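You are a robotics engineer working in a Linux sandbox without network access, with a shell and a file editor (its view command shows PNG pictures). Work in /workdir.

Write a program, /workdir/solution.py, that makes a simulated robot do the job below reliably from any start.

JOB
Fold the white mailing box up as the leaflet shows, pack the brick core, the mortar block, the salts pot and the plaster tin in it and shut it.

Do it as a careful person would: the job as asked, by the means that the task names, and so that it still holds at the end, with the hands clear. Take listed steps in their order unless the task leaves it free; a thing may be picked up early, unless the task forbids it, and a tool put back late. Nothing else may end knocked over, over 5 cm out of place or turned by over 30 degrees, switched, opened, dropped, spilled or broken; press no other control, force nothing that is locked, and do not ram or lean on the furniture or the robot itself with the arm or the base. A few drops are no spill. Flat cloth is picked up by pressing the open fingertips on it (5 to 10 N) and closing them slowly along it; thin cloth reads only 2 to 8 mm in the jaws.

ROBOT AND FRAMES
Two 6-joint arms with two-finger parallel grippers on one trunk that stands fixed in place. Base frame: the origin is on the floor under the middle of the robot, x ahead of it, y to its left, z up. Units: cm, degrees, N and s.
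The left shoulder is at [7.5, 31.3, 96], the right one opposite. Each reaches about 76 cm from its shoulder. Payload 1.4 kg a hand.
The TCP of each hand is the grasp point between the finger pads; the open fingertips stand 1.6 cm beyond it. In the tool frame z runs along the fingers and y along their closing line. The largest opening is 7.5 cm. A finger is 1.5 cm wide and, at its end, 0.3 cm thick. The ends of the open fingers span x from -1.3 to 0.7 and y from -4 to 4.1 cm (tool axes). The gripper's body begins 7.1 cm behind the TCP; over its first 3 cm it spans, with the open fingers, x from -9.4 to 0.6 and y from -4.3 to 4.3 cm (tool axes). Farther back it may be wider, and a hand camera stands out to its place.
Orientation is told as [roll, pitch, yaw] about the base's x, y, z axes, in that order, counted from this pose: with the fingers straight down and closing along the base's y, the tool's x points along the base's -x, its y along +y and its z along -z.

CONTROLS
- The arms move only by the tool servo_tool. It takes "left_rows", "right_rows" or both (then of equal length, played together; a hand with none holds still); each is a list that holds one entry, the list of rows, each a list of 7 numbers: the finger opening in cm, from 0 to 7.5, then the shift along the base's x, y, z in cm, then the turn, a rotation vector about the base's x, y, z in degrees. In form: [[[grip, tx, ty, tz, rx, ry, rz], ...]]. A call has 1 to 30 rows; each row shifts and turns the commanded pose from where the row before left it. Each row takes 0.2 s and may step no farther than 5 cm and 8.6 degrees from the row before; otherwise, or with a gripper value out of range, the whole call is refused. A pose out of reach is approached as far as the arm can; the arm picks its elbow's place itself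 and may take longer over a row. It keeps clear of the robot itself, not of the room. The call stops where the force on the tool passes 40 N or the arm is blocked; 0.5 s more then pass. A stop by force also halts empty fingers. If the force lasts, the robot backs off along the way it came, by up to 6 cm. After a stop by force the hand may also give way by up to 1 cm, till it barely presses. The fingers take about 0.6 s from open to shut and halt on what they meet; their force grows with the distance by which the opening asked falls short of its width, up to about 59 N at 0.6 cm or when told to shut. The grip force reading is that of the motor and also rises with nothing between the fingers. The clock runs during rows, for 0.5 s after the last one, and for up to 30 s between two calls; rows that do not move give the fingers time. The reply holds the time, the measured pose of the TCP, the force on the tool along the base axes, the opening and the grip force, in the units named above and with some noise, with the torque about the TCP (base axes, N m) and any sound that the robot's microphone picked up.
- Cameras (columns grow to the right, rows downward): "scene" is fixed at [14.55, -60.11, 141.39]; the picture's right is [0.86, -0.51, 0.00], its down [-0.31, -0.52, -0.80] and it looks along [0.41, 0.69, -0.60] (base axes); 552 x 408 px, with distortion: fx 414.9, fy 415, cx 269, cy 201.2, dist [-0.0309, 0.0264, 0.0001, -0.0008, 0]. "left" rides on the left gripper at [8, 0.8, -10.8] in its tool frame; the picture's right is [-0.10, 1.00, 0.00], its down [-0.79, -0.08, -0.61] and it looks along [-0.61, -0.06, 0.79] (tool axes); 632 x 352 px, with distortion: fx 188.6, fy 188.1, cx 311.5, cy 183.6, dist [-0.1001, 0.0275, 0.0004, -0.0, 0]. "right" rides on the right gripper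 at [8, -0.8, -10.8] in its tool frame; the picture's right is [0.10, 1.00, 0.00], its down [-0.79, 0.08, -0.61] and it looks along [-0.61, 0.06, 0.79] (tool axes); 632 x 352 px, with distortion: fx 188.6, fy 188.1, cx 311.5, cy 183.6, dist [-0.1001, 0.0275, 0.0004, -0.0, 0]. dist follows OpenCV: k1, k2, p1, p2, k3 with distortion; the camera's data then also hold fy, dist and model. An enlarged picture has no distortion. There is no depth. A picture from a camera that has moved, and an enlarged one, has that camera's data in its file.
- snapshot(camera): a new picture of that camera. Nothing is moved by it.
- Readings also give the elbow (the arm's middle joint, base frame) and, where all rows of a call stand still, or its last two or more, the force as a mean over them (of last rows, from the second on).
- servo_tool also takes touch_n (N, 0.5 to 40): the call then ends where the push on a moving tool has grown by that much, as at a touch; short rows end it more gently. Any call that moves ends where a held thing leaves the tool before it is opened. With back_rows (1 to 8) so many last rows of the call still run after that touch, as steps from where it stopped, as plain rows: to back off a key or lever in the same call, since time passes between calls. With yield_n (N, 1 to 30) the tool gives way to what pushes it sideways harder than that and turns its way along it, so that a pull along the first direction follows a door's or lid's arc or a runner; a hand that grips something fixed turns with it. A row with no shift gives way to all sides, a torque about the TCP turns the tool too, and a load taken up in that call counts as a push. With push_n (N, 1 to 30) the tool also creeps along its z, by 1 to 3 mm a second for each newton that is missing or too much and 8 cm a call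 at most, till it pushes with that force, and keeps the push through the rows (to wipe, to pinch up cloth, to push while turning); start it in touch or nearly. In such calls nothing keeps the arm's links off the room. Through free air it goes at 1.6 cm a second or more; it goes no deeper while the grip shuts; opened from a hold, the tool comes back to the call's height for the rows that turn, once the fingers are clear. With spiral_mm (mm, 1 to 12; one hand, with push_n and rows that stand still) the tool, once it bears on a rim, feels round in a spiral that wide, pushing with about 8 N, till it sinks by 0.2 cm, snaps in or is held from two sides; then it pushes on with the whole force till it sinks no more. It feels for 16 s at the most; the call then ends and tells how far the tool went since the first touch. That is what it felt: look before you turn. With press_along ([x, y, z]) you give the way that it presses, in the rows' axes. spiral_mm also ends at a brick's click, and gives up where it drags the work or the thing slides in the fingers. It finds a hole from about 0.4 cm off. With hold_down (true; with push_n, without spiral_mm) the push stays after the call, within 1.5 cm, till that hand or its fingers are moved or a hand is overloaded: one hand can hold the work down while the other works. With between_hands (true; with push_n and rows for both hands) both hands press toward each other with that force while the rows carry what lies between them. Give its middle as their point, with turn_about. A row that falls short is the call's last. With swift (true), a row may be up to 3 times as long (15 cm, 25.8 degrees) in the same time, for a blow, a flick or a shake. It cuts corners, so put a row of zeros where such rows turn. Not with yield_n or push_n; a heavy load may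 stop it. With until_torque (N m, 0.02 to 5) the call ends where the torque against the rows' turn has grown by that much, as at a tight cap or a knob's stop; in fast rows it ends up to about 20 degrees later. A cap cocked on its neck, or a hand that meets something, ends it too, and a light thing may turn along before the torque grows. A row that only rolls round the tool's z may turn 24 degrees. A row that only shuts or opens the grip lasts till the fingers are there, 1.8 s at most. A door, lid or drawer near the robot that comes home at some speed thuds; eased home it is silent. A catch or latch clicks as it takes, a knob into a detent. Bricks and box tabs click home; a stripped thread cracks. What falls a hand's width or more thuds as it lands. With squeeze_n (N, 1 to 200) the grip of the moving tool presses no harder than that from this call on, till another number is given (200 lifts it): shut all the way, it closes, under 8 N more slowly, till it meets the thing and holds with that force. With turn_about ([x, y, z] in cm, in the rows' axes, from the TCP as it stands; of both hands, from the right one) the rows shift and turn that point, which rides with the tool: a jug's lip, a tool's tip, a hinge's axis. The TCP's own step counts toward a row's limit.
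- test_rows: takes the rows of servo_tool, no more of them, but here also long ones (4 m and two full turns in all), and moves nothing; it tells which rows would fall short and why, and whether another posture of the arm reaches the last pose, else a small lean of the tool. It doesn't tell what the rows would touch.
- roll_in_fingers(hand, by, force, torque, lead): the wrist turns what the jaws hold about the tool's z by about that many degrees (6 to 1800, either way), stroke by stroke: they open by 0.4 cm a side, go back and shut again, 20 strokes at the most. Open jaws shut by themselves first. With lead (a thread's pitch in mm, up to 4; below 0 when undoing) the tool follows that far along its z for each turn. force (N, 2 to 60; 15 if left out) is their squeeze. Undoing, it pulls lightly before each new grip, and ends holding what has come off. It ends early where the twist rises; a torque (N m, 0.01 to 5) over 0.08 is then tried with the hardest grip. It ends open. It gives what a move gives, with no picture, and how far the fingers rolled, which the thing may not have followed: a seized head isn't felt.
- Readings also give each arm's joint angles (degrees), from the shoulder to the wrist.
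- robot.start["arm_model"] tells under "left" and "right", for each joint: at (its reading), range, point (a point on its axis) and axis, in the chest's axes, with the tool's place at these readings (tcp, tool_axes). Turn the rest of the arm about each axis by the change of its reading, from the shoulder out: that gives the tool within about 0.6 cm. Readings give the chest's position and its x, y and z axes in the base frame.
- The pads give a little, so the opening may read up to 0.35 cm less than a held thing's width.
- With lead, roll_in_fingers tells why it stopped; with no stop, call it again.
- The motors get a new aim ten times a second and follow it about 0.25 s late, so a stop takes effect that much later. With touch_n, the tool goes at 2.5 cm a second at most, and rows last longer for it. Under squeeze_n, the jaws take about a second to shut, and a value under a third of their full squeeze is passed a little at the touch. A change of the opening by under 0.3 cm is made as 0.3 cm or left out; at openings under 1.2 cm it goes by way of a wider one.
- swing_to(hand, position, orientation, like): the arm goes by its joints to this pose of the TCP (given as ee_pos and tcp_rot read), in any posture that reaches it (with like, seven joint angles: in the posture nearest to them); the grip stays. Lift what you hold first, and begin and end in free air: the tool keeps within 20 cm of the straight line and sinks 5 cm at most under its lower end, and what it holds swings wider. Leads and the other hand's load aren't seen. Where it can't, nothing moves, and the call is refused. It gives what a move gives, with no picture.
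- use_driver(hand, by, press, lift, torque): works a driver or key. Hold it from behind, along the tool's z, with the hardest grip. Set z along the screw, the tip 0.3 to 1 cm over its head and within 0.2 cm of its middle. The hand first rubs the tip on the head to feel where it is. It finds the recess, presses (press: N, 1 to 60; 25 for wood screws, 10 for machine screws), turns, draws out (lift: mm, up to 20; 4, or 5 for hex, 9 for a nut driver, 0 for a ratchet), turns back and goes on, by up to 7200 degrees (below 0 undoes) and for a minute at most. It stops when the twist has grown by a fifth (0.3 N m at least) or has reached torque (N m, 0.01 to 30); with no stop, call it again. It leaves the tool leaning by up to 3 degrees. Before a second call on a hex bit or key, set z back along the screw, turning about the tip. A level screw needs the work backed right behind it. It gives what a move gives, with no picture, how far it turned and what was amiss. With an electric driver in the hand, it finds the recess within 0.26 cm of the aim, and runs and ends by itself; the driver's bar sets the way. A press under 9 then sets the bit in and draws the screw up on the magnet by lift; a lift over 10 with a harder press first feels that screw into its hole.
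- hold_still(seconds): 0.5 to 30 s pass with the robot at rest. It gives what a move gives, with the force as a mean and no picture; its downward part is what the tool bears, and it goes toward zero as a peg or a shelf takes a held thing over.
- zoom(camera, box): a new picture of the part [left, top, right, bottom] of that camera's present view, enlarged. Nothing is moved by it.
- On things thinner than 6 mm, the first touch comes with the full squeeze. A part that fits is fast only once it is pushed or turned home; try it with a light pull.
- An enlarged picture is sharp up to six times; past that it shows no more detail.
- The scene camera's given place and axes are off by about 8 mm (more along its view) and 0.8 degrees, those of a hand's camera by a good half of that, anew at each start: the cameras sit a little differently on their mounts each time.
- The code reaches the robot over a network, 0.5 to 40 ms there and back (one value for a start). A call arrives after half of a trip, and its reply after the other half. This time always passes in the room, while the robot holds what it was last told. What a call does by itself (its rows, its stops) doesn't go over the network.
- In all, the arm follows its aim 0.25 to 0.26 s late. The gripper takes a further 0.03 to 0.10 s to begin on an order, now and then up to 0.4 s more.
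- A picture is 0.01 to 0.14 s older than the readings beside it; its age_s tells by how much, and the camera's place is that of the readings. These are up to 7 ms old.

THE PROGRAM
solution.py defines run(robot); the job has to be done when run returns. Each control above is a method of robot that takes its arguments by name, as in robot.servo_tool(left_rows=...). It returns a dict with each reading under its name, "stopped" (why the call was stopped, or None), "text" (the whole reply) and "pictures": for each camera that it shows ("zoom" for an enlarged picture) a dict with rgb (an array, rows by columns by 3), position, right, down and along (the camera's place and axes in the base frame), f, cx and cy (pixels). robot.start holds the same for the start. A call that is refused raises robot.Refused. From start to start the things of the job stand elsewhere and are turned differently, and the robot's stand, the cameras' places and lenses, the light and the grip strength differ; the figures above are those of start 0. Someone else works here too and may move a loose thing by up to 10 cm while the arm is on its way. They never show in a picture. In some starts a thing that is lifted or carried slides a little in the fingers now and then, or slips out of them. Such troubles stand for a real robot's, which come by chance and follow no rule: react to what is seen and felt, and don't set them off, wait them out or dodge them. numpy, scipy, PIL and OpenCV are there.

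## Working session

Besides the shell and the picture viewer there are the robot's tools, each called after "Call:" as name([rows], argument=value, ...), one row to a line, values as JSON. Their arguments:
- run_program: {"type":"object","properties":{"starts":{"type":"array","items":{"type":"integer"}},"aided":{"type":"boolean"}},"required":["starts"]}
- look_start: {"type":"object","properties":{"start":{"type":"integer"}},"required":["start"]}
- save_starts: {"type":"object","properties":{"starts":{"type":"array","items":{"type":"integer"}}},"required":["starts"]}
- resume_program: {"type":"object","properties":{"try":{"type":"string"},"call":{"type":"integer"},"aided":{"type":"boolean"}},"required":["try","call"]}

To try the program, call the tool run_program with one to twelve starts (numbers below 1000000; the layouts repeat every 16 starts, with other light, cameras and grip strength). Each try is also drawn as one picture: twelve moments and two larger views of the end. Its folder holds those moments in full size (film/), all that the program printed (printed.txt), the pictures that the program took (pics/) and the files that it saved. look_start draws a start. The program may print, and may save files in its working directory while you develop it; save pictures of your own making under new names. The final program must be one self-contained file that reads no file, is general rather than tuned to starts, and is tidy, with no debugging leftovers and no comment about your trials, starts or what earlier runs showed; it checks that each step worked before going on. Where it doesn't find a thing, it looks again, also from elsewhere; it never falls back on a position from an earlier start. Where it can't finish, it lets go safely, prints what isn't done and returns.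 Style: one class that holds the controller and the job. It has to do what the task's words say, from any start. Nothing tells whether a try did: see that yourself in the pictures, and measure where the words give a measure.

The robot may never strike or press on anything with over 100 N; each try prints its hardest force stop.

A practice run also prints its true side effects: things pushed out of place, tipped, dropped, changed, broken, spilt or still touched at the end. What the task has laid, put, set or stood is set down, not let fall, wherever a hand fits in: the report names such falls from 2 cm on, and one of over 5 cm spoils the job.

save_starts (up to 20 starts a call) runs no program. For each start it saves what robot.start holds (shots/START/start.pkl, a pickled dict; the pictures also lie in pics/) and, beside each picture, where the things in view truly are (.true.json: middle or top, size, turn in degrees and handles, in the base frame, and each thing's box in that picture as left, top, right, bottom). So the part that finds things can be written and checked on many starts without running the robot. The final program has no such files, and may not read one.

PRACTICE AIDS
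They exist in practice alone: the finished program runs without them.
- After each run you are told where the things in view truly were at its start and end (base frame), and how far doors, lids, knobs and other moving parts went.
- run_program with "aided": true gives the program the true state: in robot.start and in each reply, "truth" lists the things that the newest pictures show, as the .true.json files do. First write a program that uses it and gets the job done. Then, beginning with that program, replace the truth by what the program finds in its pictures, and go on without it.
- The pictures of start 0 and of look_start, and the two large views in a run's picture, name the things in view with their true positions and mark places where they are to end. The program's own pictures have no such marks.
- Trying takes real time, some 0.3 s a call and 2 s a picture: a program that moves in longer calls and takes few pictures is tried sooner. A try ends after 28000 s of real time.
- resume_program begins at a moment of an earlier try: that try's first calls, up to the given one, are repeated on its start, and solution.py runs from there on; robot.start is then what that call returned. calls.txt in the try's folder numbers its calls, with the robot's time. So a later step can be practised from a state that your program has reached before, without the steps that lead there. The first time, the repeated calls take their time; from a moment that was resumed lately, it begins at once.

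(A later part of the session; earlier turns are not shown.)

```bash
cd /workdir; ls; wc -l src/*.py
```

```text
__pycache__
_a.py
ed.py
exp.py
fake.py
fc2.py
fc3.py
fitcam.py
fitcol.py
fitkin.py
fo.py
fr.py
gapchk.py
hist.py
kin.py
lay.py
looks.py
main.py
mk.sh
mont.py
off.py
old_closing.txt
old_d_job.txt
old_stroking.txt
ov.py
pics
plan.py
recs.py
rollsum.py
runs
sec.py
shots
solution.py
src
src_059
src_067
src_068pre
start0
study.py
summ.sh
t1.py
t_cal.py
t_chk.py
t_chk0.py
t_col.py
t_find.py
t_fit.py
t_hov.py
t_hov2.py
t_jolt.py
v1.py
v2.py
v3.py
vd.py
vis.py
wr.py
x_pry.py
   407 src/a_head.py
   398 src/b_ctrl.py
   371 src/c_see.py
   380 src/d_ways.py
   489 src/e_job.py
   131 src/z_dev.py
  2176 total
```

```bash
cd /workdir; cat src/a_head.py
```

```text
"""Folds the white mailing box, packs the four samples in it and shuts it.

One model holds the flat-pack box (a tree of hinged panels) and the errors of
both arms and all cameras. It is fitted to the card's outline in the pictures
after every step. Each step is a family of hand paths, from which a search
picks the one that keeps farthest from all limits and obstacles.

Units are cm, degrees and N. On the flat card, u runs across the side walls
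and v towards the lid.
"""
import re
from collections import Counter, namedtuple
from contextlib import contextmanager, suppress

import cv2
import numpy as np
from scipy.ndimage import map_coordinates
from scipy.spatial.transform import Rotation

HANDS = ("left", "right")
CAMERAS = ("scene",) + HANDS
OTHER = {"left": "right", "right": "left"}
X, Y, UP = np.eye(3)
NONE = np.zeros(3)
TABLE = 74.0


# ---------------------------------------------------------------- geometry

def vec(*parts):
    return np.stack(np.broadcast_arrays(*parts), -1).astype(float)


def times(amount, direction):
    return np.asarray(amount, float)[..., None] * direction


def dot(a, b):
    return np.einsum("...i,...i->...", a, b)


def length(v):
    return np.sqrt(dot(v, v))


def unit(v):
    return v / (length(v)[..., None] + 1e-12)


def sin(angle):
    return np.sin(np.radians(angle))


def cos(angle):
    return np.cos(np.radians(angle))


def atan(y, x):
    return np.degrees(np.arctan2(y, x))


def turn(axis, angle=1.0):
    """Rotation matrices for the rotation vectors axis * angle."""
    w = np.radians(times(angle, np.asarray(axis, float)))
    return Rotation.from_rotvec(w.reshape(-1, 3)).as_matrix().reshape(w.shape + (3,))


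def rotvec(R):
    w = Rotation.from_matrix(R.reshape(-1, 3, 3)).as_rotvec()
    return np.degrees(w).reshape(R.shape[:-1])


def apply(R, v):
    return np.einsum("...ij,...j->...i", R, v)


def inverse(R):
    return np.swapaxes(R, -1, -2)


def axes(x, y, z):
    return np.stack(np.broadcast_arrays(x, y, z), -1)


# ---------------------------------------------------------------- the arms

DOWN = np.diag([-1.0, 1.0, -1.0])
MOUNT = {"left": np.array([6.0, 30.0, 96.0]), "right": np.array([6.0, -30.0, 96.0])}
SHOULDER, UPPER, FORE, CRANK, WRIST, HAND, OFFSET = 2.0, 26.4, 25.23, 13.77, 7.37, 16.65, 4.4
LOWEST = np.array([-148.0, -88.0, 27.0, -88.0, -88.0, -118.0])
HIGHEST = np.array([148.0, 118.0, 175.0, 88.0, 88.0, 118.0])
SERVO_GIVE = np.degrees(0.01 / np.array([80, 80, 80, 10, 10, 10]))  # degrees per N cm
LINK_GIVE = np.array([0, 0.0007, 0.0014, 0.004, 0.0055, 0])
FRICTION = np.array([0.3, 0.78, 0.55, 0.45, 0.5, 0.4])  # how far a joint trails its aim
TIP = 1.6
OPEN = 7.5


def arm_links(hand, q):
    """Origins and axes of upper arm, forearm, wrist and tool, and the joints' points and axes."""
    swing, lift, elbow, pitch, yaw, roll = np.moveaxis(q, -1, 0)
    out = vec(cos(swing), sin(swing), 0)
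    side = np.cross(UP, out)
    upper, fore, wrist, across = (
        times(sin(a), out) + times(cos(a), UP)
        for a in (lift, lift + elbow - CRANK, lift + elbow + pitch, lift + elbow + pitch - 90))
    at_shoulder = MOUNT[hand] + SHOULDER * out
    at_elbow = at_shoulder + UPPER * upper
    at_wrist = at_elbow + FORE * fore
    at_hand = at_wrist + WRIST * wrist
    z = times(cos(yaw), wrist) + times(sin(yaw), side)
    x = times(-cos(roll), across) + times(sin(roll), np.cross(across, z))
    origins = np.stack([at_shoulder, at_elbow, at_wrist, at_hand + HAND * z + OFFSET * x], -2)
    frames = [axes(a, side, np.cross(a, side)) for a in (upper, fore, wrist)]
    frames = np.stack(frames + [axes(x, np.cross(z, x), z)], -3)
    points = np.stack([MOUNT[hand] + 0 * out, at_shoulder, at_elbow, at_wrist, at_hand, at_hand], -2)
    return origins, frames, points, np.stack([UP + 0 * out, side, side, side, across, z], -2)


def tool_pose(hand, q):
    origins, frames = arm_links(hand, q)[:2]
    return origins[..., 3, :], frames[..., 3, :, :]


def arm_joints(hand, p, R):
    """Joint angles for a tool pose. Beyond reach, the elbow angle runs past straight."""
    x, z = R[..., 0], R[..., 2]
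    at_hand = p - HAND * z - OFFSET * x - MOUNT[hand]
    swing = atan(at_hand[..., 1], at_hand[..., 0])
    out = vec(cos(swing), sin(swing), 0)
    lean = atan(dot(z, out), -z[..., 2])
    yaw = np.degrees(np.arcsin(np.clip(dot(z, np.cross(UP, out)), -1, 1)))
    across = times(cos(lean), out) + times(sin(lean), UP)
    roll = atan(dot(x, np.cross(across, z)), -dot(x, across))
    ahead = dot(at_hand, out) - SHOULDER - WRIST * sin(lean)
    above = at_hand[..., 2] + WRIST * cos(lean)
    span = np.hypot(ahead, above)
    bend = np.degrees(np.arccos(np.clip((span ** 2 - UPPER ** 2 - FORE ** 2) / (2 * UPPER * FORE), -1, 1)))
    lift = atan(ahead, above) - atan(FORE * sin(bend), UPPER + FORE * cos(bend))
    elbow = bend + CRANK - 3 * np.maximum(span - UPPER - FORE, 0)
    return vec(swing, lift, elbow, 180 - lean - lift - elbow, yaw, roll)


def joint_load(hand, q, force):
    """Joint torques with which the fingertips push with this force."""
    origins, frames, points, hinges = arm_links(hand, q)
    tip = origins[..., 3, :] + TIP * frames[..., 3, :, 2]
    return dot(np.cross(hinges, tip[..., None, :] - points), force[..., None, :])


def own_weight(hand, q):
    """Torques that the arm's weight puts on its joints 2 to 5, in about N m."""
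    origins, _, points, hinges = arm_links(hand, q)
    ends = np.concatenate([points[..., 1:5, :], origins[..., 3:, :]], -2)
    centres = (ends[..., :-1, :] + ends[..., 1:, :]) / 2
    masses = np.triu(np.tile([0.14, 0.1, 0.08, 0.07], (4, 1)))
    levers = masses @ centres - masses.sum(1)[:, None] * points[..., 1:5, :]
    return dot(np.cross(levers, -UP), hinges[..., 1:5, :])


def trunk_room(points):
    """How far points are from the robot's platform and trunk."""
    x, y, z = np.moveaxis(points, -1, 0)
    beyond = np.array([[x - 16.1, np.maximum(z - 88, 79.5 - z)], [x - 9, np.abs(y) - 9]])
    return (np.hypot(*np.maximum(beyond, 0).swapaxes(0, 1)) + np.minimum(beyond.max(1), 0)).min(0)


def arm_balls():
    """Balls that fill the arm: link, x, y, z, radius and the way that they move as the jaws open."""
    rods = [(0, (6, 0, 0), (26, 0, 0), 4.6, 4), (1, (1, 0, 6), (26, 0, -1), 3.7, 7),
            (2, (1.7, 0, -2.3), (7.2, 0, 6.6), 3.5, 3), (2, (0, -1.8, 0.4), (0, 1.8, 0.4), 3.4, 2),
            (3, (-4.4, 0, -17), (-4.4, 0, -11), 3.0, 3), (3, (4, 0, -11.5), (9.3, 0, -11.9), 1.9, 3)]
    rods += [(3, (x, -4.8, -8.2), (x, 4.8, -8.2), 1.5, 5) for x in (-8.2, -4.4, -0.6)]
    balls = [(link, *at, r, 0) for link, a, b, r, n in rods for at in np.linspace(a, b, n)]
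    slices = [(-5.8, -8.4, 1.2, 4), (-4, -5.4, 0.9, 4), (-2.6, -4.0, 0.62, 4), (-1.4, -3.0, 0.42, 4),
              (-0.3, -2.1, 0.28, 3), (0.6, -1.35, 0.2, 3), (1.45, -0.5, 0.15, 2)]
    balls += [(3, x, jaw * r, z, r, jaw) for z, heel, r, n in slices
              for x in np.linspace(0.65 - r, heel, n) for jaw in (1, -1)]
    return np.array(balls)


BALLS = arm_balls()
LINK, RADIUS = BALLS[:, 0].astype(int), BALLS[:, 4]
FROM_TIP = np.where(LINK == 3, np.minimum(TIP - BALLS[:, 3], 14), 14)
CAMERA_BALLS = (LINK == 3) & (BALLS[:, 1] > 3)
BULK = (RADIUS > 0.8) | (FROM_TIP < 0.5)

# A pose of one hand, the force that it is to push with, its speed in cm a
# row, the state of the box with the panels that the fingers may touch, a
# direction in which it doesn't matter where the fingertips come to lie, and
# whether the pose stays where it is if the box is moved.
Way = namedtuple("Way", "p R gap force step box touch loose fixed", defaults=(0.0, NONE, 3.0, None, (), NONE, False))
MOST_LAG = 9.3  # a hand that trails its command by more counts as blocked
FIRM = 32.0  # a force reading that keeps well under the one at which the robot stops
GENTLE, FULL = 15, 200  # limits to the jaws' squeeze


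# ---------------------------------------------------------------- the box

HALF = 0.14  # of the card's thickness
Panel = namedtuple("Panel", "parent hinge outward outline")


def box_panels():
    def whole(half):
        return half + [(-u, v) for u, v in half[::-1]]

    panels = {
        "base": Panel(None, (0, 0), (0, 1), whole([(10.15, -7.67), (10.15, 7.67)])),
        "front": Panel("base", (0, -7.67), (0, -1), whole([(10.25, -13.15), (10.25, -7.67)])),
        "top": Panel("front", (0, -13.15), (0, -1), whole([(9.83, -13.78), (9.85, -13.15)])),
        "inner": Panel("top", (0, -13.78), (0, -1), whole(
            [(3.85, -19.1), (4.1, -19.4), (7.1, -19.4), (7.35, -19.1), (9.55, -19.1), (9.83, -13.78)])),
        "back": Panel("base", (0, 7.67), (0, 1), whole([(10.15, 7.67), (10.15, 13.17)])),
        "lid": Panel("back", (0, 13.17), (0, 1), whole([(9.77, 13.17), (9.77, 27.46)])),
        "flap": Panel("lid", (0, 27.46), (0, 1), whole([(9.2, 27.46), (8.05, 32.25)])),
    }
    for tag, s in (("+", 1), ("-", -1)):
        wall = [(10.15, -7.4), (15.62, -7.4), (15.62, 7.3), (10.15, 7.3)]
        ear = [(10.5, 7.3), (15.41, 7.3), (15.41, 11.3), (14.42, 13.3), (10.5, 13.3)]
        wing = [(9.77, 13.8), (10.6, 14), (11.5, 14.55), (12.5, 15.65), (13.5, 17.15),
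                (14.35, 18.95), (14.35, 25.05), (9.77, 26.85)]
        panels["side" + tag] = Panel("base", (10.15 * s, 0), (s, 0), [(u * s, v) for u, v in wall])
        panels["wing" + tag] = Panel("lid", (9.77 * s, 22), (s, 0), [(u * s, v) for u, v in wing])
        for end, t in (("front", -1), ("back", 1)):
            panels[end + " ear" + tag] = Panel("side" + tag, (12.95 * s, 7.3 * t), (0, t),
                                               [(u * s, v * t) for u, v in ear])
    return panels


PANELS = box_panels()
NAMES = list(PANELS)
CARD = range(len(NAMES))
# The state of the box: x, y, z, two small tilts, its heading and then each crease's angle.
POSE = [0, 1, 5]
CREASE = {name: 6 + k for k, name in enumerate(NAMES)}
EARS = {side: [name for name in NAMES if PANELS[name].parent == side] for side in ("side+", "side-")}
LOCKED = {"front": 90, "top": 84, "inner": 96, "side+": 90, "side-": 90, "front ear+": 90, "front ear-": 90}  # by the tabs


def box_frames(box):
    """Axes and origin of each panel: they map a point of the flat card into the room."""
    placed = {None: (turn(UP, box[5]) @ turn([box[3], box[4], 0]), box[:3])}
    for name, panel in PANELS.items():
        R, origin = placed[panel.parent]
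        hinge = np.array([*panel.hinge, 0])
        fold = turn(np.cross([*panel.outward, 0], UP), box[CREASE[name]])
        placed[name] = R @ fold, origin + R @ (hinge - fold @ hinge)
    return np.array([placed[n][0] for n in NAMES]), np.array([placed[n][1] for n in NAMES])


def card_tables():
    """Points along all edges and creases, a map of the flat card, and which crease moves which panel."""
    points, outward, owner = [], [], []
    chart = np.full((600, 400), -1, np.int16)
    for k, panel in enumerate(PANELS.values()):
        corners = np.array(panel.outline)
        cv2.fillPoly(chart, [np.int32(np.round((corners + (20, 24)) * 10))], k)
        for a, b in zip(corners, np.roll(corners, -1, 0)):
            if panel.parent and ((a + b) / 2 - panel.hinge) @ panel.outward < 0.01:
                continue
            normal = unit(np.cross([*(b - a), 0], UP))
            normal *= np.sign(normal[:2] @ (a + b - 2 * corners.mean(0)))
            count = int(length(b - a) / 0.45)
            for i in range(count):
                points.append([*(a + (b - a) * (i + 0.5) / count), 0])
                outward.append(normal)
                owner.append(k)
    moves = np.eye(len(NAMES), dtype=bool)
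    for k, name in enumerate(NAMES):
        if PANELS[name].parent:
            moves[k] |= moves[NAMES.index(PANELS[name].parent)]
    return np.array(points), np.array(outward), np.array(owner), chart, moves


def panel_at(points):
    """The panel under each point of the flat card, or -1."""
    at = np.clip((points[..., :2] + (20.05, 24.05)) * 10, 0, (399, 599)).astype(int)
    return CHART[at[..., 1], at[..., 0]]


def edges_of(box):
    """Points on all edges of the box in this state."""
    R, origin = box_frames(box)
    return apply(R[EDGE_OWNER], EDGE_POINTS) + origin[EDGE_OWNER]


EDGE_POINTS, EDGE_OUTWARD, EDGE_OWNER, CHART, MOVES = card_tables()
FLUTED = np.abs(EDGE_OUTWARD[:, 0]) > 0.4  # edges that are cut across the flutes look brown
FLUTED &= panel_at(EDGE_POINTS + 0.3 * EDGE_OUTWARD) < 0
BOUNDS = {k: (np.array([*np.min(PANELS[NAMES[k]].outline, 0), -HALF]),
              np.array([*np.max(PANELS[NAMES[k]].outline, 0), HALF])) for k in CARD}

# The samples' widths and heights, and places for them on the box's floor.
SIZES = {"brick core": (4.4, 2.9), "mortar block": (4.0, 2.8), "salts pot": (4.4, 3.0), "plaster tin": (5.2, 2.6)}
SQUARE = ("mortar block",)
# Their tops' brightness, red over blue and lack of green, as logarithms against the table's.
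COLOURS = {"brick core": (0.1, 0.59, 0.17), "mortar block": (0.65, -0.14, -0.08),
           "salts pot": (0.35, -0.8, 0.06), "plaster tin": (0.8, -0.29, -0.02)}
LEAFLET = 15.2, 21.2, 26.2  # a top corner of it: behind, beside and above the middle of its foot
SPOTS = np.array([(-5.8, 3.0), (-2.2, -1.8), (2.2, 3.0), (5.8, -1.8)])

# The estimated state. Of an arm: joint offsets, its mount, the sag of its links, its camera's mount.
ARM = {"left": slice(0, 22), "right": slice(22, 44)}
SCENE, BOX = slice(44, 50), slice(50, 56 + len(NAMES))
ARM_MEAN = [0] * 10 + [-0.6, 0] + [0.06, 0.2, 0.6, 0.9] + [0] * 6
ARM_SPREAD = [2.5] * 6 + [0.5] * 6 + [0.15, 0.25, 0.6, 0.6] + [0.35] * 3 + [0.5] * 3


# ---------------------------------------------------------------- cameras

COARSE = 4  # pixels to a ray

# Points on the card's edges, the way off the card and cm a pixel there, their panels, whether the
# tint rises and whether it falls along that way, and how far before and behind the point it does.
Outline = namedtuple("Outline", "points away size owner rise fall half")

# A state, its covariance and, by panel, how many points of the outline were and weren't found where it puts them.
Belief = namedtuple("Belief", "state spread hits misses")


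def project(picture, position, R, points):
    """Pixels of points for a camera at this pose. Points far off its axis get a pixel outside."""
    local = (points - position) @ R
    ahead = local[..., 2] > 0.42 * length(local)
    depth = np.where(ahead, local[..., 2], 1e3)
    x, y = local[..., 0] / depth, local[..., 1] / depth
    k1, k2, p1, p2, k3 = picture.get("dist", np.zeros(5))
    r2 = x * x + y * y
    scale = 1 + r2 * (k1 + r2 * (k2 + r2 * k3))
    column = picture["cx"] + picture["f"] * (x * scale + 2 * p1 * x * y + p2 * (r2 + 2 * x * x))
    row = picture["cy"] + picture.get("fy", picture["f"]) * (y * scale + p1 * (r2 + 2 * y * y) + 2 * p2 * x * y)
    return np.where(ahead[..., None], vec(column, row), -1e4)


def sample(image, pixels):
    return map_coordinates(image, [pixels[..., 1], pixels[..., 0]], order=1, cval=np.nan)


def sample_all(image, pixels):
    return np.stack([sample(image[..., i], pixels) for i in range(3)], -1)


def stated_pose(picture):
    R = axes(picture["right"], picture["down"], picture["along"])
    return np.asarray(picture["position"], float), Rotation.from_matrix(R).as_matrix()


def shake(picture):
    """How far a camera may be off the model in one picture: more on an arm that pushes or is stretched out."""
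    stretched = max(40 - picture["joints"][picture["camera"]][2], 0) if picture["camera"] in HANDS else 0
    return (picture["shake"] + stretched) * np.array([0.07] * 3 + [0.15] * 3)


def cast(frames, eye, rays, panels=CARD):
    """How far each ray goes till it meets one of these panels."""
    nearest = np.full(rays.shape[:-1], np.inf)
    for k in panels:
        start, along = (eye - frames[1][k]) @ frames[0][k], rays @ frames[0][k]
        far = -start[2] / (along[..., 2] + 1e-12)
        hit = (panel_at(start + times(far, along)) == k) & (far > 0) & (far < nearest)
        nearest[hit] = far[hit]
    return nearest


def landing(eye, rays):
    """Where rays meet the plane of the table."""
    return eye + times((eye[2] - TABLE) / np.maximum(-rays[..., 2], 1e-3), rays)


def grid(*spans):
    """All points with these coordinates."""
    return vec(*np.meshgrid(*spans)).reshape(-1, len(spans))


def moved_by(name):
    return MOVES[:, NAMES.index(name)]


def amiss(belief, panels, share):
    """Whether too much of these panels' outline isn't where a belief puts it."""
    return belief.misses[panels].sum() > max(8, share * belief.hits[panels].sum())


def unease(slack):
    """Below 1 while there is room to spare, and rising steeply when there is none."""
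    short = np.minimum(slack, 0)
    return np.exp(-np.maximum(slack, 0)) - short + short ** 2 / 2


def slid(box, shift, angle):
    """The rotation and the offset that take points along as the box is shifted and turned on the table."""
    R = turn(UP, angle)
    return R, box[:3] + shift - apply(R, box[:3])


# A way to do a step: its cost, its hands with their families and settings, and how the box is slid first.
Plan = namedtuple("Plan", "cost roles settings slide")


class Setback(Exception):
    """A step went wrong in a way that a new look and a new try may mend."""


class Unfinished(Exception):
    """The job can't be finished."""
```

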